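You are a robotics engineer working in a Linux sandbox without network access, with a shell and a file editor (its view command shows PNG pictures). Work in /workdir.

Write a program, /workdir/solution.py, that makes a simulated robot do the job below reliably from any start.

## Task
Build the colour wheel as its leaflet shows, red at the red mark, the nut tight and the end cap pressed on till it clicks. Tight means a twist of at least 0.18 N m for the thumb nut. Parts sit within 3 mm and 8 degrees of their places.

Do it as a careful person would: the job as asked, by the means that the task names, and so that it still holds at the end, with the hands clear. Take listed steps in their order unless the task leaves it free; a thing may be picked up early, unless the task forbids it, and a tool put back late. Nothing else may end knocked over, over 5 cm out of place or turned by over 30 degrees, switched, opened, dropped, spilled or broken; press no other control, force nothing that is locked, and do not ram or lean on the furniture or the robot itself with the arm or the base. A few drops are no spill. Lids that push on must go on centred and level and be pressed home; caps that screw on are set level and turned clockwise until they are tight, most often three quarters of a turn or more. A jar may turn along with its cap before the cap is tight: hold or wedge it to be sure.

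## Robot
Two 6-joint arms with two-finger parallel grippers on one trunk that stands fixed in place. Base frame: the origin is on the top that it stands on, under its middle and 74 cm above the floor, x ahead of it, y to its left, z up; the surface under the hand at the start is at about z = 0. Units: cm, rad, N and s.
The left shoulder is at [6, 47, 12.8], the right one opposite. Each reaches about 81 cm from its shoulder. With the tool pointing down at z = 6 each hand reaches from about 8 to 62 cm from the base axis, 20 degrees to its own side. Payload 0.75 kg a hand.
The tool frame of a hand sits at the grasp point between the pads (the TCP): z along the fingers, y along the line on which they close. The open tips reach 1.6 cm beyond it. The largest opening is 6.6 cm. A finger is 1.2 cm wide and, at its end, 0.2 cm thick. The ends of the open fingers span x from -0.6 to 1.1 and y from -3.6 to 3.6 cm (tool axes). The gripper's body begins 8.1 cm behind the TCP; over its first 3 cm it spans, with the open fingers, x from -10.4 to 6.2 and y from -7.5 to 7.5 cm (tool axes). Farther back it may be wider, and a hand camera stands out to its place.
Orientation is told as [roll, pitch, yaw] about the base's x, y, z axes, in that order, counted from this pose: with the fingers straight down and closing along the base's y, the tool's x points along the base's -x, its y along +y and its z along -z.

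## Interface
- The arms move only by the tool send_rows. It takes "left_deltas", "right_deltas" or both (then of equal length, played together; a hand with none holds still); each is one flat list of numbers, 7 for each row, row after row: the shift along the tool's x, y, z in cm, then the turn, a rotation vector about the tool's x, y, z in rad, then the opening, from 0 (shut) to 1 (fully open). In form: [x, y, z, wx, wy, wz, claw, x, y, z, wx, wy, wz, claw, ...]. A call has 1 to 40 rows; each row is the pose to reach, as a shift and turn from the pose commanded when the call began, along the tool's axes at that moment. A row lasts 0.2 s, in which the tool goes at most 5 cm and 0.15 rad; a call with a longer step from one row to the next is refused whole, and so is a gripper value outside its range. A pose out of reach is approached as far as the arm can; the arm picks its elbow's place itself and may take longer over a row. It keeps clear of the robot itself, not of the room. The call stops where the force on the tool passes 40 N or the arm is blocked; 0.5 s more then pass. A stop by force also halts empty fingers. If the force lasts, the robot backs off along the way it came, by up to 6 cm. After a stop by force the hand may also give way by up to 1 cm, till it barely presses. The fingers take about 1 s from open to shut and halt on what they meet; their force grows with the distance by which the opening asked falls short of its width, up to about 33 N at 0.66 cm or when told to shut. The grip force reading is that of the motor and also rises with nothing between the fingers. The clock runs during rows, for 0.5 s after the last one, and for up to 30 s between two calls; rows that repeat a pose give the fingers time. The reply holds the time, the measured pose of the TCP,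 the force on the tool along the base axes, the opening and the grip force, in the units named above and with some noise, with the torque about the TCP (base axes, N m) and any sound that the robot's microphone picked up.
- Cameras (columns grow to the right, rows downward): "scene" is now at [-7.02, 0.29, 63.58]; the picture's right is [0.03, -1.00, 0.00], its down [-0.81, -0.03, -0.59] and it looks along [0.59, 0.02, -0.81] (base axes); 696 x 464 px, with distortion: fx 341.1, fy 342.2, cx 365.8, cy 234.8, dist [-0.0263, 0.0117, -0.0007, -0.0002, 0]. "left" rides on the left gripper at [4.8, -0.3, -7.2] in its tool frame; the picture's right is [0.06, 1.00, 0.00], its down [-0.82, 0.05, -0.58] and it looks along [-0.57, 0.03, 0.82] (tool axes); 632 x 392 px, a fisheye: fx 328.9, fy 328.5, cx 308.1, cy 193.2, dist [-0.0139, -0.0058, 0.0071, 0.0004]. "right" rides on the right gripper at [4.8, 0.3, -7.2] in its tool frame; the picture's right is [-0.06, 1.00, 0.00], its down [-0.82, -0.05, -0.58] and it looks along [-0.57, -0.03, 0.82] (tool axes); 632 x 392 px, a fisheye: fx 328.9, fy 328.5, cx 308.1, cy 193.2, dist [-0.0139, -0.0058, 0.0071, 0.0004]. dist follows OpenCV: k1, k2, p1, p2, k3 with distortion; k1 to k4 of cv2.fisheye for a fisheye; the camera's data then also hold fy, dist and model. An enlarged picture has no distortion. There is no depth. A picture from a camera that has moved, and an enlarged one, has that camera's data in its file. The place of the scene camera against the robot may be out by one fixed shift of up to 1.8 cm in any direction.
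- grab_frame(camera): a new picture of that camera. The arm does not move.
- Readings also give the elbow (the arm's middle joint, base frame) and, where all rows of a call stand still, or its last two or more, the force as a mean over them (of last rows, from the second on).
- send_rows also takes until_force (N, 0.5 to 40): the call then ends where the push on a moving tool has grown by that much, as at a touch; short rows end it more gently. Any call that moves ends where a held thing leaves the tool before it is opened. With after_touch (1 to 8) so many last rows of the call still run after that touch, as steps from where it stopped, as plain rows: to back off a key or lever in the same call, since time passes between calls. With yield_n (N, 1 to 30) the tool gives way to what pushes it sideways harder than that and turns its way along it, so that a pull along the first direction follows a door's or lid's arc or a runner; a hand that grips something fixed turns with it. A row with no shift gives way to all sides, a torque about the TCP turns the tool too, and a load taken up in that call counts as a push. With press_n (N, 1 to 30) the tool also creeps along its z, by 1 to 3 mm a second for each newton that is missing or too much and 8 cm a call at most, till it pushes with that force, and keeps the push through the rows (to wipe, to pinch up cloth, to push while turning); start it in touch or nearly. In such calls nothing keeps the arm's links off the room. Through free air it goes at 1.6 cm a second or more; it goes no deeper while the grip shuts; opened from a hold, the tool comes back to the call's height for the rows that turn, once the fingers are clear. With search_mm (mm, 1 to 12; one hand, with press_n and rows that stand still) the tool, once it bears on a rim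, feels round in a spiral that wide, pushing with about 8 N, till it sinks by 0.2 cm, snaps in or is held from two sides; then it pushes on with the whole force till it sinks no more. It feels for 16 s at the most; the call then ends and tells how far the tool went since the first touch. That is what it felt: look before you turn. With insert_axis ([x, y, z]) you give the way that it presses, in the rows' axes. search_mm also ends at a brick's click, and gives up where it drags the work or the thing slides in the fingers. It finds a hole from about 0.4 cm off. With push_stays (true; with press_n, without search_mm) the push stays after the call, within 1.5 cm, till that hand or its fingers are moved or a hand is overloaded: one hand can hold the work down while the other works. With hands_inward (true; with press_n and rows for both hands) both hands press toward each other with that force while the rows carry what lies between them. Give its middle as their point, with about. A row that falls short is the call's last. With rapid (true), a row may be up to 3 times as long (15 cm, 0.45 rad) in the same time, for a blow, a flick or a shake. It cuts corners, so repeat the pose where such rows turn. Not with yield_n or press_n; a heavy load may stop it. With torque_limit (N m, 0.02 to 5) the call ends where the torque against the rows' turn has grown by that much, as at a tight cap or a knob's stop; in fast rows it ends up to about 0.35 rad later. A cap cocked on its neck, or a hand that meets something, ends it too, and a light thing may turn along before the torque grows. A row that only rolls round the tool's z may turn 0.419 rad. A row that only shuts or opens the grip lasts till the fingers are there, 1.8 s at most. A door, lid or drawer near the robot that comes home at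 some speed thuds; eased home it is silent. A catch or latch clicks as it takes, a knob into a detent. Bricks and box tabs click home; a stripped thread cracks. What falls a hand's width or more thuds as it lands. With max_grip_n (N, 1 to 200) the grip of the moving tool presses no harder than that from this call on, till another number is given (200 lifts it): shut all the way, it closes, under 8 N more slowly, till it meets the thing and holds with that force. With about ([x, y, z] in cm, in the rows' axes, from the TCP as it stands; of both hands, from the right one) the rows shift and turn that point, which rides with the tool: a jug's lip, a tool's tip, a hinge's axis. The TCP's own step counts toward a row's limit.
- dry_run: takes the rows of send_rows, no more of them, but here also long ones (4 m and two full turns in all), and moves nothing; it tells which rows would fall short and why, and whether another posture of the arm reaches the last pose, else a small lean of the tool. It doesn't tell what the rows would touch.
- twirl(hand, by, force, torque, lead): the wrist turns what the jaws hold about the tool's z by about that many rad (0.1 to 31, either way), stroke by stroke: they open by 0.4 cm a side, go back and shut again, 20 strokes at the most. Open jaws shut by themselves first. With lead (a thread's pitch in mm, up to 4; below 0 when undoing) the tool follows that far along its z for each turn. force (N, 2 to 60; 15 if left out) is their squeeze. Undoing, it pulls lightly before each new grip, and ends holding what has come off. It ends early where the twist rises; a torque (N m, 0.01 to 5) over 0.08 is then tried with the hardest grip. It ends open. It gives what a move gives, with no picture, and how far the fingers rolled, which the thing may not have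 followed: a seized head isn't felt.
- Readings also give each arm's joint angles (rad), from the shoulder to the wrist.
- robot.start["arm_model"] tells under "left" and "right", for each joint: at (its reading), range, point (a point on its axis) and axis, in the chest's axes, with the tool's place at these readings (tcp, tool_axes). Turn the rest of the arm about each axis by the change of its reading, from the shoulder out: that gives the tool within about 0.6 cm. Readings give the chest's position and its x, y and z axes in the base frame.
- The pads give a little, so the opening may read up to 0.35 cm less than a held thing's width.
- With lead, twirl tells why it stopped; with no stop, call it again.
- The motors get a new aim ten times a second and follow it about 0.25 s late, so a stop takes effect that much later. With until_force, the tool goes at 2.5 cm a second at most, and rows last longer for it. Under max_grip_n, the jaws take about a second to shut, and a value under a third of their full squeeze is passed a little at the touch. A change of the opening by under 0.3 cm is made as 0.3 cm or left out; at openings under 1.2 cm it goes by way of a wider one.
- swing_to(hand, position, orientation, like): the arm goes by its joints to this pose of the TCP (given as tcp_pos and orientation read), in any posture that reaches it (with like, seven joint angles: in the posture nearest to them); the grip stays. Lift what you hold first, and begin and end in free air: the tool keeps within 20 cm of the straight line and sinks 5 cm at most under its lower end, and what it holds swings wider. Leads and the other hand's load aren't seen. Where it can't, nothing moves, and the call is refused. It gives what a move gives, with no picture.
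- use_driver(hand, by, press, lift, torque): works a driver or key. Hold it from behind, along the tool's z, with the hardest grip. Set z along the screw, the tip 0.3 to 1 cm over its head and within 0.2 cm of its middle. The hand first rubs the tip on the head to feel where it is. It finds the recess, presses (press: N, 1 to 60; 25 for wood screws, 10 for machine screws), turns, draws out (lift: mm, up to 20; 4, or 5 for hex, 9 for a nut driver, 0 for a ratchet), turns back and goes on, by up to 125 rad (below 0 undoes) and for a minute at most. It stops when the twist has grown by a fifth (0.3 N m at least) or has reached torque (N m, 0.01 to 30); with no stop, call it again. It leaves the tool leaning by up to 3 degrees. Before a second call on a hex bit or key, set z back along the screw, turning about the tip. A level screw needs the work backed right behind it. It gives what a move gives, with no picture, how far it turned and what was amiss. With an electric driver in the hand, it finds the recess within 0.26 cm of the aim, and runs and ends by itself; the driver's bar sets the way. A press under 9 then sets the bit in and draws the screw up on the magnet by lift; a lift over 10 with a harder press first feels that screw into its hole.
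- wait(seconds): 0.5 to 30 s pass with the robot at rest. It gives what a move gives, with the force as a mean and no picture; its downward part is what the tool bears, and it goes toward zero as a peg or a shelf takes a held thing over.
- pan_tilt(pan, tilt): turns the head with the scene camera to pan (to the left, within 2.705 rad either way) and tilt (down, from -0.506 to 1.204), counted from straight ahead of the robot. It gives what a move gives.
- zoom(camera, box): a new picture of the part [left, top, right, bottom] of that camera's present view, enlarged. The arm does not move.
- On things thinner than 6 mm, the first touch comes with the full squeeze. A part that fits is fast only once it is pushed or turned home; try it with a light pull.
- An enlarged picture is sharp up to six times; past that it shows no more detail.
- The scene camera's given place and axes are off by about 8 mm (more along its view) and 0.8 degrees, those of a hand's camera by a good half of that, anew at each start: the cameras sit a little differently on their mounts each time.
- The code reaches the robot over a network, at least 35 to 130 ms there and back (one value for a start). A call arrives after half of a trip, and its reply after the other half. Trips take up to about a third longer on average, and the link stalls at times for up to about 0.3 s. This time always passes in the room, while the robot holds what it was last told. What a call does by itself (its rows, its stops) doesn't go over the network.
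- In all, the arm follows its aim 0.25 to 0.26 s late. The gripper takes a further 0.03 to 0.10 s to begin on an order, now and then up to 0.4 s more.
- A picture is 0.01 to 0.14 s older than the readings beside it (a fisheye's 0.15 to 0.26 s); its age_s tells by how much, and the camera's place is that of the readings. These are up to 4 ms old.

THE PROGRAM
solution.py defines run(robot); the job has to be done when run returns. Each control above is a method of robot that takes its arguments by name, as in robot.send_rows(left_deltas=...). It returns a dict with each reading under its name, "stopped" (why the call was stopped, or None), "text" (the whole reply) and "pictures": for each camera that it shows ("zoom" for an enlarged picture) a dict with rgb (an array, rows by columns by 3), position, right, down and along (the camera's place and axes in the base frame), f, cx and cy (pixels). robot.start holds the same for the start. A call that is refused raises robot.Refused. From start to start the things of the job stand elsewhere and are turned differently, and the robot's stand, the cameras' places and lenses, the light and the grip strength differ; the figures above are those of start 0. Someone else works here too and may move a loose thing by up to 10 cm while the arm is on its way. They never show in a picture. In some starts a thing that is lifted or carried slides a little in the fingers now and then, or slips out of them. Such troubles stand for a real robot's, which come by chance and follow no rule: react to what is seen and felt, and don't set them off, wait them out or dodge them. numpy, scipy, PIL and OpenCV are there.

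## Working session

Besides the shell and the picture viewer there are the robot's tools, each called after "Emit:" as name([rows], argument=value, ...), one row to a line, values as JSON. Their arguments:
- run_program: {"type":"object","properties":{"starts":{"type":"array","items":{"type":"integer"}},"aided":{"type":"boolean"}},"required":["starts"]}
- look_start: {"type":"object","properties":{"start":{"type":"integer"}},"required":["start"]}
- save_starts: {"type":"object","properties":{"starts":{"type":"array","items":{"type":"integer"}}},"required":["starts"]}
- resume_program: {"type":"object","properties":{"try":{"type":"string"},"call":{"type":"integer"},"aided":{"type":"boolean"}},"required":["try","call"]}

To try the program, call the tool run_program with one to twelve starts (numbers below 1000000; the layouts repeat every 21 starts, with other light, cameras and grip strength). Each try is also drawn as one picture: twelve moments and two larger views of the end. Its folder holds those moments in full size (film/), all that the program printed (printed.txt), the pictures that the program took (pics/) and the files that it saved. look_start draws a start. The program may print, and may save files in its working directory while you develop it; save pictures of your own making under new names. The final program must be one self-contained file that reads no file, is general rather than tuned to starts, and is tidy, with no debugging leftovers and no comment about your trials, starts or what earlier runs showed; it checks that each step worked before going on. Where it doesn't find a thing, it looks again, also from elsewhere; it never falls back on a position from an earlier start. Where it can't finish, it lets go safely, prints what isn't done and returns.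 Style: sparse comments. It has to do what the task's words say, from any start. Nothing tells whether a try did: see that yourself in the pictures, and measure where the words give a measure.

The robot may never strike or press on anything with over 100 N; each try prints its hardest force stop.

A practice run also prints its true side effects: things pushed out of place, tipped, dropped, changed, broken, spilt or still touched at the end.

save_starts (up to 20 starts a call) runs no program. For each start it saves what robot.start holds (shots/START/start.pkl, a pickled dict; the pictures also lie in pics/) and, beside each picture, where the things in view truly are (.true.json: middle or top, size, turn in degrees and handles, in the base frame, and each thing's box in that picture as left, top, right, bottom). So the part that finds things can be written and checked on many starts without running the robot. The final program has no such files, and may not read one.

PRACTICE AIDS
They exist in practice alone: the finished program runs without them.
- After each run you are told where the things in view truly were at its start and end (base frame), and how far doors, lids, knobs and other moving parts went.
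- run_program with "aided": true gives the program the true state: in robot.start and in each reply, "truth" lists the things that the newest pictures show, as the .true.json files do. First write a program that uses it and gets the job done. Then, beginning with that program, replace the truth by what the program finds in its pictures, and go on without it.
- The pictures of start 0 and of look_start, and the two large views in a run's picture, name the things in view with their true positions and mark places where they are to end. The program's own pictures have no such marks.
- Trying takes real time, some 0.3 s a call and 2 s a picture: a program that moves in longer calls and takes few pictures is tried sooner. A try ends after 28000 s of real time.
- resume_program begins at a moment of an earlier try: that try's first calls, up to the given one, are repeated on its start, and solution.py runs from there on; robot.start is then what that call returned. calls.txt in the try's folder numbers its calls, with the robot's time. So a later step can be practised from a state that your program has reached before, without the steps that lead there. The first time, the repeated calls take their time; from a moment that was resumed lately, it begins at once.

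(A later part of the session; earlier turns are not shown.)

Emit:
run_program(starts=[8,13,14,16,18,19])

```text
start 8: the program ran to its end; ended at 1173 s after 652 calls; force stops 0; side effects: none; picture: runs/026_start8/film.png
truly, at the start (base frame, cm): red colour block middle [21.2, -31.5, 1.7], turned -66.0 degrees; orange colour block middle [33.5, -40.7, 1.7], turned -100.0 degrees; yellow colour block middle [18.9, 22.4, 1.4], turned 2.0 degrees; green colour block middle [33.5, 19.3, 1.7], turned -80.0 degrees; teal colour block middle [33.5, -28.7, 1.7], turned -82.0 degrees; blue colour block middle [19.5, 30.1, 1.4], turned 10.0 degrees; purple colour block middle [21.8, -39.7, 1.7], turned 171.0 degrees; pink colour block middle [33.6, 32.7, 1.7], turned -11.0 degrees; white shade block middle [43.5, 11.3, 2.3], turned -83.0 degrees; grey shade block middle [44.3, -36.7, 2.3], turned -67.0 degrees; black shade block middle [48.5, 33.9, 2.3], turned -151.0 degrees; brown shade block middle [41.9, -26.7, 2.3], turned -83.0 degrees; wooden hub middle [48.7, 9.8, 2.8], turned -90.0 degrees; pointer middle [49.2, -4.7, 1.3], turned -87.0 degrees; steel collar middle [49.1, -16.8, 1.3], turned -97.0 degrees; thumb nut middle [51.0, -27.0, 1.6], turned 155.0 degrees
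truly, at the end (base frame, cm): red colour block middle [39.3, -5.9, 3.5], turned -89.0 degrees; orange colour block middle [37.2, -11.0, 3.5], turned -134.0 degrees; yellow colour block middle [32.2, -13.2, 3.5], turned -179.0 degrees; green colour block middle [27.0, -11.2, 3.5], turned 136.0 degrees; teal colour block middle [24.8, -6.1, 3.5], turned 91.0 degrees; blue colour block middle [26.8, -1.1, 3.5], turned 46.0 degrees; purple colour block middle [31.9, 1.2, 3.5], turned 1.0 degrees; pink colour block middle [37.0, -0.8, 3.5], turned -44.0 degrees; white shade block middle [35.5, -6.0, 4.1], turned -89.0 degrees; grey shade block middle [32.1, -9.5, 4.1], turned -179.0 degrees; black shade block middle [28.6, -6.1, 4.1], turned 91.0 degrees; brown shade block middle [32.0, -2.6, 4.1], turned 1.0 degrees; wooden hub middle [32.0, -6.0, 4.6], turned -95.0 degrees; pointer middle [32.1, -6.0, 6.9], turned -178.0 degrees; steel collar middle [32.0, -6.1, 7.7], turned -121.0 degrees; thumb nut middle [32.0, -6.0, 8.8], turned 104.0 degrees

start 13: the program ran to its end; ended at 1225 s after 713 calls; force stops 1, the hardest at 40 N; side effects: none; picture: runs/026_start13/film.png
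truly, at the start (base frame, cm): red colour block middle [18.2, -21.3, 1.2], turned -19.0 degrees; orange colour block middle [38.2, -40.4, 1.7], turned -30.0 degrees; yellow colour block middle [18.1, 26.4, 1.3], turned 3.0 degrees; green colour block middle [33.1, 27.9, 1.7], turned -5.0 degrees; teal colour block middle [33.4, -27.6, 1.7], turned 28.0 degrees; blue colour block middle [19.2, 34.5, 1.4], turned -56.0 degrees; purple colour block middle [21.5, -30.4, 1.7], turned -165.0 degrees; pink colour block middle [34.3, 41.3, 1.7], turned -35.0 degrees; white shade block middle [41.9, 22.3, 2.3], turned -96.0 degrees; grey shade block middle [49.0, -39.5, 2.3], turned -129.0 degrees; black shade block middle [43.5, 33.5, 2.3], turned -72.0 degrees; brown shade block middle [44.2, -20.9, 2.3], turned 28.0 degrees; wooden hub middle [35.0, 16.0, 2.8], turned 119.0 degrees; pointer middle [49.9, 3.1, 1.3], turned 84.0 degrees; steel collar middle [34.6, -17.0, 1.3], turned 155.0 degrees; thumb nut middle [40.8, -14.0, 1.6], turned -29.0 degrees
truly, at the end (base frame, cm): red colour block middle [39.4, 0.1, 3.5], turned -90.0 degrees; orange colour block middle [37.3, -5.0, 3.5], turned -134.0 degrees; yellow colour block middle [32.2, -7.1, 3.5], turned -180.0 degrees; green colour block middle [27.0, -5.0, 3.5], turned 135.0 degrees; teal colour block middle [24.9, 0.1, 3.5], turned 90.0 degrees; blue colour block middle [27.0, 5.3, 3.5], turned 45.0 degrees; purple colour block middle [32.1, 7.4, 3.5], turned 0.0 degrees; pink colour block middle [37.3, 5.3, 3.5], turned -45.0 degrees; white shade block middle [35.6, 0.1, 4.1], turned -90.0 degrees; grey shade block middle [32.2, -3.3, 4.1], turned -180.0 degrees; black shade block middle [28.7, 0.1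, 4.1], turned 90.0 degrees; brown shade block middle [32.2, 3.6, 4.1], turned 0.0 degrees; wooden hub middle [32.2, 0.2, 4.6], turned 162.0 degrees; pointer middle [32.2, 0.2, 6.9], turned 180.0 degrees; steel collar middle [32.1, 0.1, 7.7], turned 110.0 degrees; thumb nut middle [40.8, -14.0, 1.6], turned -29.0 degrees
Trying again: the collar is not where it was
Trying again: the collar is not where it was
Trying again: no hand can bring the collar to its place
Trying again: no hand can bring the collar to its place
Trying again: no hand can bring the collar to its place
Trying again: the collar is not where it was
Trying again: the collar is not where it was
Trying again: the collar is not where it was
Trying again: the collar is not where it was
Trying again: the collar is not where it was
Trying again: the fingers did not get down beside the collar
Trying again: the collar was lost from sight
Trying again: the fingers did not get down beside the collar
Trying again: the collar is not where it was

start 14: the program ran to its end; ended at 1309 s after 713 calls; force stops 0; side effects: none; picture: runs/026_start14/film.png
truly, at the start (base frame, cm): red colour block middle [7.9, -24.9, 0.8], turned -82.0 degrees; orange colour block middle [33.7, -43.3, 1.7], turned 33.0 degrees; yellow colour block middle [21.1, 14.4, 1.7], turned 128.0 degrees; green colour block middle [48.9, 33.1, 1.7], turned -172.0 degrees; teal colour block middle [33.8, -32.8, 1.7], turned 84.0 degrees; blue colour block middle [10.6, 31.8, 0.8], turned -87.0 degrees; purple colour block middle [20.8, -39.6, 1.7], turned -163.0 degrees; pink colour block middle [33.5, 31.3, 1.7], turned -95.0 degrees; white shade block middle [41.5, 11.4, 2.3], turned -60.0 degrees;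 grey shade block middle [47.1, -40.9, 2.3], turned -169.0 degrees; black shade block middle [41.4, 30.3, 2.3], turned -86.0 degrees; brown shade block middle [41.9, -26.7, 2.3], turned -83.0 degrees; wooden hub middle [33.2, 13.1, 2.8], turned 6.0 degrees; pointer middle [49.2, -4.7, 1.3], turned -87.0 degrees; steel collar middle [35.0, -21.1, 1.3], turned 135.0 degrees; thumb nut middle [49.7, -25.2, 1.6], turned -90.0 degrees
truly, at the end (base frame, cm): red colour block middle [37.5, -4.0, 3.5], turned -93.0 degrees; orange colour block middle [35.0, -8.9, 3.5], turned -139.0 degrees; yellow colour block middle [29.8, -10.6, 3.5], turned 176.0 degrees; green colour block middle [24.8, -8.2, 3.5], turned 131.0 degrees; teal colour block middle [23.0, -3.0, 3.5], turned 86.0 degrees; blue colour block middle [25.5, 2.0, 3.5], turned 41.0 degrees; purple colour block middle [30.8, 3.8, 3.5], turned -4.0 degrees; pink colour block middle [35.8, 1.3, 3.5], turned -49.0 degrees; white shade block middle [33.7, -3.7, 4.1], turned -94.0 degrees; grey shade block middle [30.1, -6.9, 4.1], turned 176.0 degrees; black shade block middle [26.9, -3.2, 4.1], turned 86.0 degrees; brown shade block middle [30.6, 0.0, 4.1], turned -3.0 degrees; wooden hub middle [30.3, -3.4, 4.6], turned 8.0 degrees; pointer middle [30.3, -3.4, 6.9], turned 176.0 degrees; steel collar middle [30.3, -3.5, 7.7], turned 175.0 degrees; thumb nut middle [30.3, -3.5, 8.8], turned -152.0 degrees
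Trying again: the white block did not go onto its pegs

start 16: the program ran to its end; ended at 1041 s after 536 calls; force stops 0; side effects: none; picture: runs/026_start16/film.png
truly, at the start (base frame, cm): red colour block middle [13.0, -9.2, 0.8], turned -173.0 degrees; orange colour block middle [34.4, -43.5, 1.7], turned -7.0 degrees; yellow colour block middle [19.5, 11.9, 1.4], turned 158.0 degrees; green colour block middle [49.2, 25.0, 1.7], turned 89.0 degrees; teal colour block middle [33.5, -28.7, 1.7], turned -82.0 degrees; blue colour block middle [20.0, 24.2, 1.5], turned 97.0 degrees; purple colour block middle [14.5, -21.7, 0.8], turned -156.0 degrees; pink colour block middle [33.5, 31.3, 1.7], turned -95.0 degrees; white shade block middle [41.9, 17.3, 2.3], turned -96.0 degrees; grey shade block middle [48.2, -45.9, 2.3], turned -146.0 degrees; black shade block middle [45.5, 37.2, 2.3], turned 179.0 degrees; brown shade block middle [41.9, -26.7, 2.3], turned -83.0 degrees; wooden hub middle [47.8, 13.1, 2.8], turned -177.0 degrees; pointer middle [49.2, -4.7, 1.3], turned -87.0 degrees; steel collar middle [43.0, 10.0, 1.3], turned 43.0 degrees; thumb nut middle [49.7, -22.1, 1.6], turned 96.0 degrees
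truly, at the end (base frame, cm): red colour block middle [39.5, -4.7, 3.5], turned -90.0 degrees; orange colour block middle [37.4, -9.8, 3.5], turned -136.0 degrees; yellow colour block middle [32.2, -11.8, 3.5], turned 180.0 degrees; green colour block middle [27.1, -9.7, 3.5], turned 135.0 degrees; teal colour block middle [25.0, -4.6, 3.5], turned 89.0 degrees; blue colour block middle [27.2, 0.5, 3.5], turned 44.0 degrees; purple colour block middle [32.3, 2.6, 3.5], turned 0.0 degrees; pink colour block middle [37.3, 0.5, 3.5], turned -45.0 degrees; white shade block middle [45.6, 11.4, 2.8], turned -39.0 degrees; grey shade block middle [48.2, -45.9, 2.3], turned -146.0 degrees; black shade block middle [45.5, 37.2, 2.3], turned 179.0 degrees; brown shade block middle [41.9, -26.7, 2.3], turned -83.0 degrees; wooden hub middle [48.6, 12.9, 2.8], turned -178.0 degrees; pointer middle [49.2, -4.7, 1.3], turned -87.0 degrees; steel collar middle [43.0, 9.8, 1.3], turned 41.0 degrees; thumb nut middle [49.7, -22.1, 1.6], turned 96.0 degrees
Trying again: a part slipped out of the left hand
Trying again: the white block is not where it was
Trying again: the white block is not where it was
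Trying again: the white block is not where it was
Trying again: the white block is not where it was
Trying again: the white block is not where it was
Trying again: the white block is not where it was
Trying again: the white block is not where it was
Trying again: the white block is not where it was
Trying again: the white block is not where it was
Trying again: the white block is not where it was
Trying again: the white block is not where it was
Trying again: the white block is not where it was

start 18: the program ran to its end; ended at 1225 s after 706 calls; force stops 0; side effects: none; picture: runs/026_start18/film.png
truly, at the start (base frame, cm): red colour block middle [7.2, -11.5, 0.8], turned 118.0 degrees; orange colour block middle [34.0, -45.6, 1.7], turned -118.0 degrees; yellow colour block middle [10.8, 24.2, 0.8], turned 151.0 degrees; green colour block middle [48.6, 32.4, 1.7], turned 173.0 degrees; teal colour block middle [33.5, -28.7, 1.7], turned -82.0 degrees; blue colour block middle [25.8, 20.1, 1.7], turned 68.0 degrees; purple colour block middle [9.4, -25.6, 0.8], turned -138.0 degrees; pink colour block middle [34.7, 30.0, 1.7], turned 180.0 degrees; white shade block middle [49.2, -8.0, 2.3], turned -171.0 degrees; grey shade block middle [44.9, -44.1, 2.3], turned -41.0 degrees; black shade block middle [33.0, 21.1, 2.3], turned -88.0 degrees; brown shade block middle [40.0, -24.0, 2.3], turned -89.0 degrees; wooden hub middle [44.7, 16.9, 2.8], turned 174.0 degrees; pointer middle [36.5, 10.7, 1.3], turned 0.0 degrees; steel collar middle [45.8, -20.1, 1.3], turned -83.0 degrees; thumb nut middle [50.6, -23.1, 1.6], turned 112.0 degrees
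truly, at the end (base frame, cm): red colour block middle [39.5, -4.4, 3.5], turned -91.0 degrees; orange colour block middle [37.4, -9.4, 3.5], turned -135.0 degrees; yellow colour block middle [32.3, -11.5, 3.5], turned 179.0 degrees; green colour block middle [27.1, -9.3, 3.5], turned 135.0 degrees; teal colour block middle [25.1, -4.2, 3.5], turned 89.0 degrees; blue colour block middle [27.3, 0.9, 3.5], turned 43.0 degrees; purple colour block middle [32.4, 3.0, 3.5], turned -1.0 degrees; pink colour block middle [37.5, 0.8, 3.5], turned -46.0 degrees; white shade block middle [35.8, -4.3, 4.1], turned -92.0 degrees; grey shade block middle [32.3, -7.7, 4.1], turned 180.0 degrees; black shade block middle [28.9, -4.2, 4.1], turned 89.0 degrees; brown shade block middle [32.3, -0.8, 4.1], turned -1.0 degrees; wooden hub middle [32.3, -4.3, 4.6], turned 157.0 degrees; pointer middle [32.3, -4.3, 6.9], turned 179.0 degrees; steel collar middle [32.3, -4.3, 7.7], turned -120.0 degrees; thumb nut middle [32.3, -4.3, 8.8], turned 54.0 degrees
Trying again: the red block slid in the fingers

start 19: the program ran to its end; ended at 1468 s after 857 calls; force stops 1, the hardest at 53 N; side effects: none; picture: runs/026_start19/film.png
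truly, at the start (base frame, cm): red colour block middle [5.4, -16.5, 0.8], turned 122.0 degrees; orange colour block middle [36.5, -39.1, 1.7], turned -11.0 degrees; yellow colour block middle [21.5, 15.8, 1.7], turned -65.0 degrees; green colour block middle [44.5, 39.1, 1.4], turned 21.0 degrees; teal colour block middle [33.5, -28.7, 1.7], turned -82.0 degrees; blue colour block middle [17.9, 28.8, 0.8], turned -71.0 degrees; purple colour block middle [19.8, -40.7, 1.4], turned -129.0 degrees; pink colour block middle [35.5, 38.4, 1.5], turned -85.0 degrees; white shade block middle [35.0, 14.1, 2.3], turned -132.0 degrees; grey shade block middle [46.2, -41.8, 2.3], turned -124.0 degrees; black shade block middle [46.3, 25.9, 2.3], turned -68.0 degrees; brown shade block middle [41.9, -26.7, 2.3], turned -83.0 degrees; wooden hub middle [44.2, 12.0, 2.8], turned 75.0 degrees; pointer middle [49.2, -4.7, 1.3], turned -87.0 degrees; steel collar middle [45.6, -17.5, 1.3], turned -162.0 degrees; thumb nut middle [49.3, -22.8, 1.6], turned 51.0 degrees
truly, at the end (base frame, cm): red colour block middle [37.0, -4.4, 3.5], turned -94.0 degrees; orange colour block middle [34.5, -9.4, 3.5], turned -139.0 degrees; yellow colour block middle [29.2, -11.1, 3.5], turned 176.0 degrees; green colour block middle [24.3, -8.7, 3.5], turned 131.0 degrees; teal colour block middle [22.6, -3.4, 3.5], turned 85.0 degrees; blue colour block middle [25.1, 1.6, 3.5], turned 41.0 degrees; purple colour block middle [30.3, 3.3, 3.5], turned -4.0 degrees; pink colour block middle [35.3, 0.8, 3.5], turned -49.0 degrees; white shade block middle [33.2, -4.1, 4.1], turned -96.0 degrees; grey shade block middle [29.5, -7.4, 4.1], turned 176.0 degrees; black shade block middle [26.4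, -3.7, 4.1], turned 86.0 degrees; brown shade block middle [30.0, -0.5, 4.1], turned -3.0 degrees; wooden hub middle [29.8, -3.9, 4.6], turned 44.0 degrees; pointer middle [29.8, -4.0, 6.9], turned 175.0 degrees; steel collar middle [29.8, -4.0, 7.7], turned 179.0 degrees; thumb nut middle [29.8, -3.9, 8.8], turned 18.0 degrees
Trying again: the fingers did not get down beside the blue block
Trying again: a part slipped out of the left hand
Trying again: the white block did not go onto its pegs
Trying again: a part slipped out of the left hand
```

```bash
cd /workdir/dev && wc -l src/* && ls ../runs | tail -20
```

```text
   98 src/a_geom.py
  130 src/b_shapes.py
   99 src/b_zparts.py
  158 src/c_view.py
  146 src/d_find.py
   55 src/d_table.py
  273 src/e_arm.py
  757 src/f_build.py
   14 src/g_run.py
 1730 total
020_start6
020_start7
021_start2
022_start2
023_start2
024_start17
024_start2
024_start6
024_start9
025_start10
025_start11
025_start12
025_start15
025_start23
026_start13
026_start14
026_start16
026_start18
026_start19
026_start8
```

```bash
cd /workdir/dev && cat r.sh && ./r.sh ../runs/026* | cut -c1-220 | head -150
```

```text
#!/bin/bash
for d in "$@"; do echo "== $d"; grep -E "TROUBLE|STOP|refused|tight|pressed|heard|Error|None [0-9.-]+$" $d/notes.txt | grep -v -E "it sank|torque grew" | cut -c1-170; echo "searches: $(grep -c 'first touch' $d/notes.txt)"; done
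== ../runs/026_start13
#89 STOP stopped in row 2 (right hand): the force on the tool changed by as much as was asked; the commanded pose now lies on the row's line, as far along as the tool got
#534 TROUBLE the collar is not where it was
#549 TROUBLE the collar is not where it was
#560 TROUBLE no hand can bring the collar to its place
#570 TROUBLE no hand can bring the collar to its place
#580 TROUBLE no hand can bring the collar to its place
#594 TROUBLE the collar is not where it was
#609 TROUBLE the collar is not where it was
#624 TROUBLE the collar is not where it was
#639 TROUBLE the collar is not where it was
#656 TROUBLE the collar is not where it was
#679 STOP stopped in row 3 (right hand): the force on the tool passed its limit at 40 N (the readings are from after the stop); the commanded pose is now the measured one
#681 TROUBLE the fingers did not get down beside the collar
#692 TROUBLE the collar was lost from sight
#705 TROUBLE the fingers did not get down beside the collar
#713 TROUBLE the collar is not where it was
searches: 6
== ../runs/026_start14
#306 STOP stopped in row 3 (left hand): the force on the tool changed by as much as was asked; the commanded pose now lies on the row's line, as far along as the tool got
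#332 STOP stopped in row 2 (left hand): the force on the tool changed by as much as was asked; the commanded pose now lies on the row's line, as far along as the tool got
#346 STOP stopped in row 3 (left hand): the force on the tool changed by as much as was asked; the commanded pose now lies on the row's line, as far along as the tool got
#347 TROUBLE the white block did not go onto its pegs
#378 STOP stopped in row 2 (left hand): the force on the tool changed by as much as was asked; the commanded pose now lies on the row's line, as far along as the tool got
#502 STOP stopped in row 4 (left hand): the force on the tool changed by as much as was asked; the commanded pose now lies on the row's line, as far along as the tool got
#672 tight [0.0, -0.08, 0.03, 0.32, 0.39] 0.12 [0.09 0.03 0.07]
#707 TEXT heard: snap
#707 pressed [-0.03 -0.14  0.06  0.05  0.31 -0.11] [1.9, 2.4, 14.5] 0.0
searches: 10
== ../runs/026_start16
#289 STOP stopped in row 7 (left hand): the held thing left the tool; the commanded pose is now the measured one
#289 TROUBLE a part slipped out of the left hand
#302 plan white block 17.64 left [-3.92  2.09  2.    0.    0.   19.19] [  11.99   19.95   -1.8    -0.18    0.21 -109.39] [  6.9   17.15  -1.78  -0.14   0.23 -89.69] None 
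#322 plan white block 18.31 left [   4.63   -2.08    2.     -0.     -0.   -157.5 ] [ 10.63  16.41  -1.92   1.32   0.64 110.61] [  9.41  10.98  -1.91   1.58   0.34 138.08]
#347 TROUBLE the white block is not where it was
#362 TROUBLE the white block is not where it was
#377 TROUBLE the white block is not where it was
#392 TROUBLE the white block is not where it was
#407 TROUBLE the white block is not where it was
#432 TROUBLE the white block is not where it was
#449 TROUBLE the white block is not where it was
#466 TROUBLE the white block is not where it was
#481 TROUBLE the white block is not where it was
#496 TROUBLE the white block is not where it was
#513 TROUBLE the white block is not where it was
#536 TROUBLE the white block is not where it was
searches: 1
== ../runs/026_start18
#71 TROUBLE the red block slid in the fingers
#660 tight [0.0, 0.15, 0.04, 0.05, -0.24, -0.07, 0.13, 0.32, 0.45] 0.11 [ 0.15 -0.1   0.31]
#686 TEXT heard: snap
#700 pressed [ 0.04  0.1  -0.05 -0.37 -0.34  0.14] [3.0, 4.5, 17.7] 0.0
searches: 5
== ../runs/026_start19
#236 STOP stopped in row 2 (left hand): the force on the tool passed its limit at 53 N (the readings are from after the stop); the commanded pose is now the measured one
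#237 TROUBLE the fingers did not get down beside the blue block
#363 STOP stopped in row 6 (left hand): the held thing left the tool; the commanded pose is now the measured one
#363 TROUBLE a part slipped out of the left hand
#402 STOP stopped in row 2 (left hand): the force on the tool changed by as much as was asked; the commanded pose now lies on the row's line, as far along as the tool got
#416 STOP stopped in row 2 (left hand): the force on the tool changed by as much as was asked; the commanded pose now lies on the row's line, as far along as the tool got
#432 STOP stopped in row 2 (left hand): the force on the tool changed by as much as was asked; the commanded pose now lies on the row's line, as far along as the tool got
#446 STOP stopped in row 2 (left hand): the force on the tool changed by as much as was asked; the commanded pose now lies on the row's line, as far along as the tool got
#447 TROUBLE the white block did not go onto its pegs
#469 STOP stopped in row 4 (left hand): the held thing left the tool; the commanded pose is now the measured one
#469 TROUBLE a part slipped out of the left hand
#814 tight [0.0, 0.08, 0.04, -0.04, -0.15, 0.16, 0.3, 0.44] 0.12 [0.03 0.07 0.18]
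#851 TEXT heard: snap
#851 pressed [-0.26 -0.08 -0.04 -0.1   0.39 -0.11] [0.4, 2.4, 16.9] 0.0
searches: 8
== ../runs/026_start8
#605 tight [0.0, 0.07, -0.03, -0.13, 0.01, 0.26, 0.33] 0.11 [ 0.17 -0.05  0.16]
#646 TEXT heard: snap
#646 pressed [ 0.11 -0.13 -0.01  0.66  0.38 -0.11] [-2.2, -1.6, 12.6] 0.0
searches: 5
```

```bash
cd /workdir/dev && cat src/a_geom.py src/b_shapes.py src/b_zparts.py
```

```text
"""Builds the colour wheel. Lengths are in cm, angles in rad.

The working frame is the wheel's: origin at the foot of the post, x toward the red mark, z up.
"""
import functools
import itertools
import time
from types import SimpleNamespace

import cv2
import numpy as np
from numpy.linalg import inv, norm
from scipy.ndimage import gaussian_filter1d, maximum_filter1d, uniform_filter1d
from scipy.optimize import least_squares
from scipy.sparse.csgraph import dijkstra
from scipy.spatial.transform import Rotation

PI = np.pi
BOARD, TABLE = -1.8, -2.7
RIM, POST_TOP, POST_RADIUS, PEG_TOP, CAP_TOP = 10.72, 8.3, 0.4, 1.0, 1.5
TIP, PAD_X, FULL_OPEN = 1.6, 0.3, 6.6
DOWN = np.diag([-1.0, 1.0, -1.0, 1.0])


class Trouble(Exception):
    """A step did not work out."""


# ---------------------------------------------------------------- geometry

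def pose(x=0.0, y=0.0, z=0.0, rx=0.0, ry=0.0, rz=0.0):
    T = np.eye(4)
    T[:3, :3] = cv2.Rodrigues(np.array([rx, ry, rz], float))[0]
    T[:3, 3] = x, y, z
    return T


def unpose(T):
    return np.r_[T[:3, 3], Rotation.from_matrix(T[:3, :3]).as_rotvec()]


def frame(axes, origin):
    T = np.eye(4)
    T[:3, :3] = Rotation.from_matrix(np.array(axes, float).T).as_matrix()
    T[:3, 3] = origin
    return T


def apply(T, points):
    if T.ndim > 2:
        return points @ T[..., :3, :3].swapaxes(-1, -2) + T[..., None, :3, 3]
    return np.asarray(points) @ T[:3, :3].T + T[:3, 3]


def polar(r, angle, z=0.0):
    r, angle, z = np.broadcast_arrays(r, angle, z)
    return np.stack([r * np.cos(angle), r * np.sin(angle), z], -1).astype(float)


def yaw_of(T):
    return np.arctan2(T[1, 0] - T[0, 1], T[0, 0] + T[1, 1])


def tilt_of(T):
    return np.arccos(np.clip(T[2, 2], -1, 1))


def wrap(angle):
    return (angle + PI) % (2 * PI) - PI


def apart(A, B, axes=3):
    """How far poses are apart, with their turn counted as a length."""
    return norm((A - B)[..., :axes, 3], axis=-1) + 4 * norm((A - B)[..., :3, :3], axis=(-2, -1))


def first(items):
    return items[0]


def raised(T, height):
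    return pose(z=height) @ T


def at_height(T, z):
    return raised(T, z - T[2, 3])


def line(a, b, spacing):
    count = max(2, round(norm(np.subtract(b, a)) / spacing))
    return np.linspace(a, b, count + 1)[:-1]


def arc(radius, start, end, spacing):
    count = max(12, round(abs(end - start) * radius / spacing))
    return polar(radius, np.linspace(start, end, count + 1)[:-1])


# ---------------------------------------------------------------- shapes

STEP, LINE, DOUBLE_LINE = 0, 1, 2


def edges(points, tangents, kind=STEP, level=0.0, weight=1.0):
    """Rows of x, y, z, tangent, kind, the level above which things hide the edge, and weight."""
    rows = np.empty((len(points), 9))
    rows[:, :3], rows[:, 3:6], rows[:, 6:] = points, tangents, (kind, level, weight)
    return rows


def ring(radius, count, centre=(0, 0, 0), **more):
    angle = np.arange(count) * 2 * PI / count
    return edges(polar(radius, angle) + centre, polar(1, angle + PI / 2), **more)


def moved(T, rows):
    return np.c_[apply(T, rows[:, :3]), rows[:, 3:6] @ T[:3, :3].T, rows[:, 6:]]


class Shape:
    """An outline with round holes, extruded from z = foot to z = height and gripped across y."""

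    def __init__(self, outline, height, width, depth, holes=(), bore=0.0, foot=0.0, spin=0.0):
        self.outline, self.height, self.width, self.depth, self.foot = outline, height, width, depth, foot
        self.holes = np.array([(x, y, height) for x, y in holes]).reshape(-1, 3)
        self.bore, self.spin, self.faint = bore, spin, 0.05
        self.size = norm(outline, axis=1).max()
        self.turns = np.array([pose(rz=a) for a in np.arange(0, 2 * PI - 0.01, spin or PI / 12)])

    def edges(self, view, T, level=1.0, weight=1.0):
        """The edges that a camera sees when the shape lies at T in its frame."""
        eye = inv(T)[:3, 3]
        chord = np.roll(self.outline, -1, 0) - self.outline
        along = chord / norm(chord, axis=1, keepdims=True)
        middle = self.outline + chord / 2
        facing = ((eye - middle) * np.cross(along, (0, 0, 1))).sum(1) > 0
        top, foot = middle + (0, 0, self.height), middle + (0, 0, self.foot)
        uv, normal = view.normals(T, top, along)
        apart = abs(((view.project(apply(T, foot)) - uv) * normal).sum(1)) > 5
        rows = [edges(top, along, STEP, level, weight)[~facing | apart],
                edges(foot, along, STEP, level - 0.5, weight)[facing]]
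        convex = np.cross(np.roll(along, 1, 0), along)[:, 2] > 0
        for corner in self.outline[convex & (facing != np.roll(facing, 1))]:
            side = line((0, 0, self.foot), (0, 0, self.height), 0.25)[1:]
            rows.append(edges(corner + side, (0, 0, 1), STEP, level, weight))
        rows += [ring(self.bore, 16, hole, level=level, weight=weight) for hole in self.holes]
        return np.vstack(rows)


def sector(inner, outer, half, height, depth, hole, gap):
    """A block of a ring; its y axis points away from the wheel's middle."""
    a, b = half - gap / outer, half - gap / inner
    outline = np.vstack([arc(outer, -a, a, 0.25), line(polar(outer, a), polar(inner, b), 0.25),
                         arc(inner, b, -b, 0.25), line(polar(inner, -b), polar(outer, -a), 0.25)])
    radius = (inner + outer) / 2
    shape = Shape(apply(pose(y=-radius, rz=PI / 2), outline), height, outer - inner, depth,
                  [(side * hole[1], hole[0] - radius) for side in (-1, 1)], 0.34, spin=2 * PI)
    shape.radius = radius
    return shape


def disc(radius, height, depth=0.0, bore=0.0, foot=0.0):
    outline = polar(radius, np.arange(48) * 2 * PI / 48)
    return Shape(outline, height, 2 * radius, depth, [(0, 0)] if bore else [], bore, foot)


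def needle(half, shoulder, width, height, depth, bore):
    corners = [(half, 0, 0), (shoulder, width / 2, 0), (-shoulder, width / 2, 0)]
    corners = np.vstack([corners, np.negative(corners)])
    outline = np.vstack([line(a, b, 0.3) for a, b in zip(corners, np.roll(corners, -1, 0))])
    return Shape(outline, height, width, depth, [(0, 0)], bore, spin=PI)


COLOUR_BLOCK = sector(5.5, 9.39, PI / 8, 1.5, 1.15, (7.265, 1.6), 0.07)
SHADE_BLOCK = sector(2.23, 5.29, PI / 4, 2.7, 1.0, (3.48, 1.4), 0.07)
HUB = disc(1.75, 3.8, 1.0, 0.45)
HUB.faint = 0.025
POINTER = needle(7.8, 5.8, 1.8, 0.8, 0.62, 0.45)
COLLAR = disc(1.1, 0.8, 0.62, 0.45)
NUT = disc(1.5, 1.4, 1.0, 0.425, foot=0.5)
CAP = disc(0.745, 1.15, 0.8)
WHEEL = disc(RIM, PEG_TOP)
MOUNT, SHOULDER, FOOT = disc(11.2, 1.0), disc(7.0, 9.0), disc(5.6, 1.0)
POST = disc(POST_RADIUS, POST_TOP - 0.1)


def wheel_print():
    rows = [ring(2.19, 24, kind=LINE), ring(5.32, 60, kind=DOUBLE_LINE), ring(9.3, 100, kind=LINE), ring(RIM, 100)]
    for count, inner, outer in ((8, 5.7, 9.1), (4, 2.5, 5.1)):
        for angle in (np.arange(count) + 0.5) * 2 * PI / count:
            rows.append(edges(line(polar(inner, angle), polar(outer, angle), 0.3), polar(1, angle), LINE))
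    for angle in (-MARK, MARK):
        rows.append(edges(line(polar(9.6, angle), polar(10.6, angle), 0.15), polar(1, angle)))
    return np.vstack(rows)


@functools.cache
def finger_hull(side, width):
    """Four corners at each of many sections through a finger, in the tool's frame."""
    section = [(0.55, 0.0, 0.2, TIP), (2.3, 0.4, 2.3, -3.7), (2.8, 0.5, 2.6, -5.6)]
    rings = [[(PAD_X + sx * x, side * (width / 2 + y), z) for sx in (-1, 1) for y in (near, far)]
             for x, near, far, z in section]
    return np.vstack([np.linspace(a, b, 12) for a, b in zip(rings, rings[1:])])


def finger_edges(width):
    rows = []
    for side in (-1, 1):
        corner = np.array([-0.18, side * width / 2, TIP])
        for way in ((0.9, 0, 0), (-0.8, side * 0.215, -2.5)):
            rows.append(edges(np.linspace(corner, corner + way, 14)[1:], way / norm(way)))
    return np.vstack(rows)


def gripper_body():
    """Points on the outside of the gripper's body and its camera, in the tool's frame."""
    boxes = [((-10.4, -7.5, -11.1), (6.2, 7.5, -8.1)), ((2.5, -2.5, -9.0), (7.5, 2.5, -6.3))]
    return np.array([point for low, high in boxes for point in itertools.product(
        *(np.linspace(a, b, int((b - a) / 2) + 2) for a, b in zip(low, high)))])


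MARK = np.radians(21.0)
PRINT = wheel_print()
BODY = gripper_body()
SHUT_TIPS = np.vstack([np.linspace(*finger_hull(side, 0)[[0, 11]], 60).reshape(-1, 3) for side in (-1, 1)])
PALM = np.array([(x, side * y, z) for x, y, z in ((6.6, 1.5, -11.9), (0, 8, -8.9), (-4, 7, -10.3)) for side in (-1, 1)])


# ---------------------------------------------------------------- parts and grips

LEANS = (0, 0.2, -0.2, 0.35, -0.35, 0.45, -0.45, 0.55, -0.55, -0.62)
BARE_HAND = SimpleNamespace(tool=np.eye(4), turns=np.eye(4)[None], opening=0.0)


class Grip:
    """A way to hold a shape: the tool's pose in the shape's frame.

    The rough ones only serve to bring a part from an awkward place to a better one.
    """

    def __init__(self, shape, flip, lean, roll, along):
        self.shape, self.opening, self.turns = shape, shape.width + 1.2, shape.turns
        self.cost = lean_cost(lean) + 40 * abs(roll) + 8 * abs(along)
        self.rough = any((roll, along, abs(lean) > 0.4))
        self.unfit = 15 * (lean != 0 and shape is SHADE_BLOCK)
        depth = shape.depth - abs(roll) * shape.width / 2
        beyond = (depth / 2 - 0.5 * abs(np.sin(lean))) / np.cos(lean)
        at = pose(y=-shape.radius) @ pose(rz=along) @ pose(y=shape.radius) if along else np.eye(4)
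        self.tool = (at @ pose(z=shape.height - depth / 2, rz=flip) @ pose(rx=roll) @ pose(ry=lean) @ DOWN
                     @ pose(-PAD_X, 0, beyond - TIP))


class Push:
    """A way to shove a shape with the shut fingertips: where the tool begins and how it shifts."""
    GAP, opening = 0.9, 0.0

    def __init__(self, shape, point, way, result, yaw, lean):
        self.result, self.cost = result, lean_cost(lean) + 0.3 * norm(way)
        tool = pose(rz=yaw) @ pose(ry=lean) @ DOWN
        x, y, z = apply(tool, SHUT_TIPS).T
        low, inner = z < z.min() + max(shape.height - 0.7, 0.3), np.sign(np.cross(point, way)[2])
        back = pose(-x[low].max() - self.GAP, -inner * (inner * y[low]).max(), 0.4 - z.min())
        self.tool = pose(*point, rz=np.arctan2(way[1], way[0])) @ back @ tool
        self.shift = pose(*way * (1 + self.GAP / norm(way)))


def lean_cost(lean):
    return 8 * abs(lean) + 12 * lean ** 2


@functools.cache
def grips(shape):
    flips = (0, PI) if shape.spin > PI else (0,)
    alongs = (0, 0.22, -0.22) if shape is COLOUR_BLOCK else (0,)
    rolls = [roll for roll in (0, 0.1, -0.1, 0.18, -0.18) if abs(roll) * shape.width < shape.depth - 0.4]
    return [Grip(shape, *how) for how in itertools.product(flips, LEANS, rolls, alongs)]


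@functools.cache
def strokes(shape):
    """For each stroke that shoves a shape without slipping: the pushes with all turns and leans of the tool."""
    stances = list(itertools.product(np.arange(16) * PI / 8, (0, 0.25, -0.25, 0.45, -0.45, 0.58, -0.58, -0.68)))
    chord = np.roll(shape.outline, -1, 0) - shape.outline
    inward = np.cross((0, 0, 1), chord / norm(chord, axis=1, keepdims=True))
    smooth = np.flatnonzero((np.roll(inward, 2, 0) * np.roll(inward, -3, 0)).sum(1) > 0.7)
    found = []
    for i, slant in itertools.product(smooth[::len(smooth) // 14], (-0.4, 0, 0.4)):
        step, result = apply(pose(rz=slant), 0.25 * inward[i]), np.eye(4)
        lever = np.cross((0, 0, 1), shape.outline[i])
        for count in range(1, 25):
            local = step @ result[:3, :3]
            if local @ inward[i] < 0.75 * norm(step):
                break
            turn = lever @ local / (0.45 * shape.size ** 2 + lever @ lever)
            result = result @ pose(*(local - turn * lever), rz=turn)
            if count in (10, 16, 24):
                found.append([Push(shape, shape.outline[i], count * step, result, *stance) for stance in stances])
    return found


class Part:
    def __init__(self, name, shape, colour, seat):
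        self.name, self.shape, self.colour, self.seat = name, shape, colour, seat
        self.top = seat[2, 3] + shape.height
        self.lies, self.missed = None, []


def leaflet():
    """The parts in the order of the leaflet, with their colours (see tones) and their seats."""
    colours = dict(red=(-0.69, 0.86, 0.04), orange=(-0.74, 0.53, -0.87), yellow=(-0.2, 0.1, -0.85),
                   green=(-0.52, -0.46, -0.54), teal=(-0.67, -0.96, 0.07), blue=(-0.47, -0.31, 0.58),
                   purple=(-0.72, 0.39, 0.8), pink=(-0.03, 0.52, 0.37))
    shades = dict(white=(0.22, -0.03, 0.07), grey=(-0.49, -0.04, 0.07), black=(-1.05, -0.01, 0.08),
                  brown=(-0.86, 0.31, -0.21))
    parts = []
    for shape, names in ((COLOUR_BLOCK, colours), (SHADE_BLOCK, shades)):
        for k, (name, colour) in enumerate(names.items()):
            seat = pose(rz=-2 * PI * k / len(names)) @ pose(shape.radius, rz=-PI / 2)
            parts.append(Part(name + " block", shape, colour, seat))
    z = 0.0
    for name, shape, colour in (("hub", HUB, (-0.2, 0.15, -0.24)), ("pointer", POINTER, (-1.08, -0.02, 0.06)),
                                ("collar", COLLAR, (-0.3, 0.0, 0.03)), ("thumb nut", NUT, (-0.82, 0.21, -0.9))):
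        parts.append(Part(name, shape, colour, pose(z=z)))
        z += shape.height
    return parts + [Part("end cap", CAP, (-1.2, -0.01, 0.06), pose(z=POST_TOP + 0.5 - CAP_TOP))]
```

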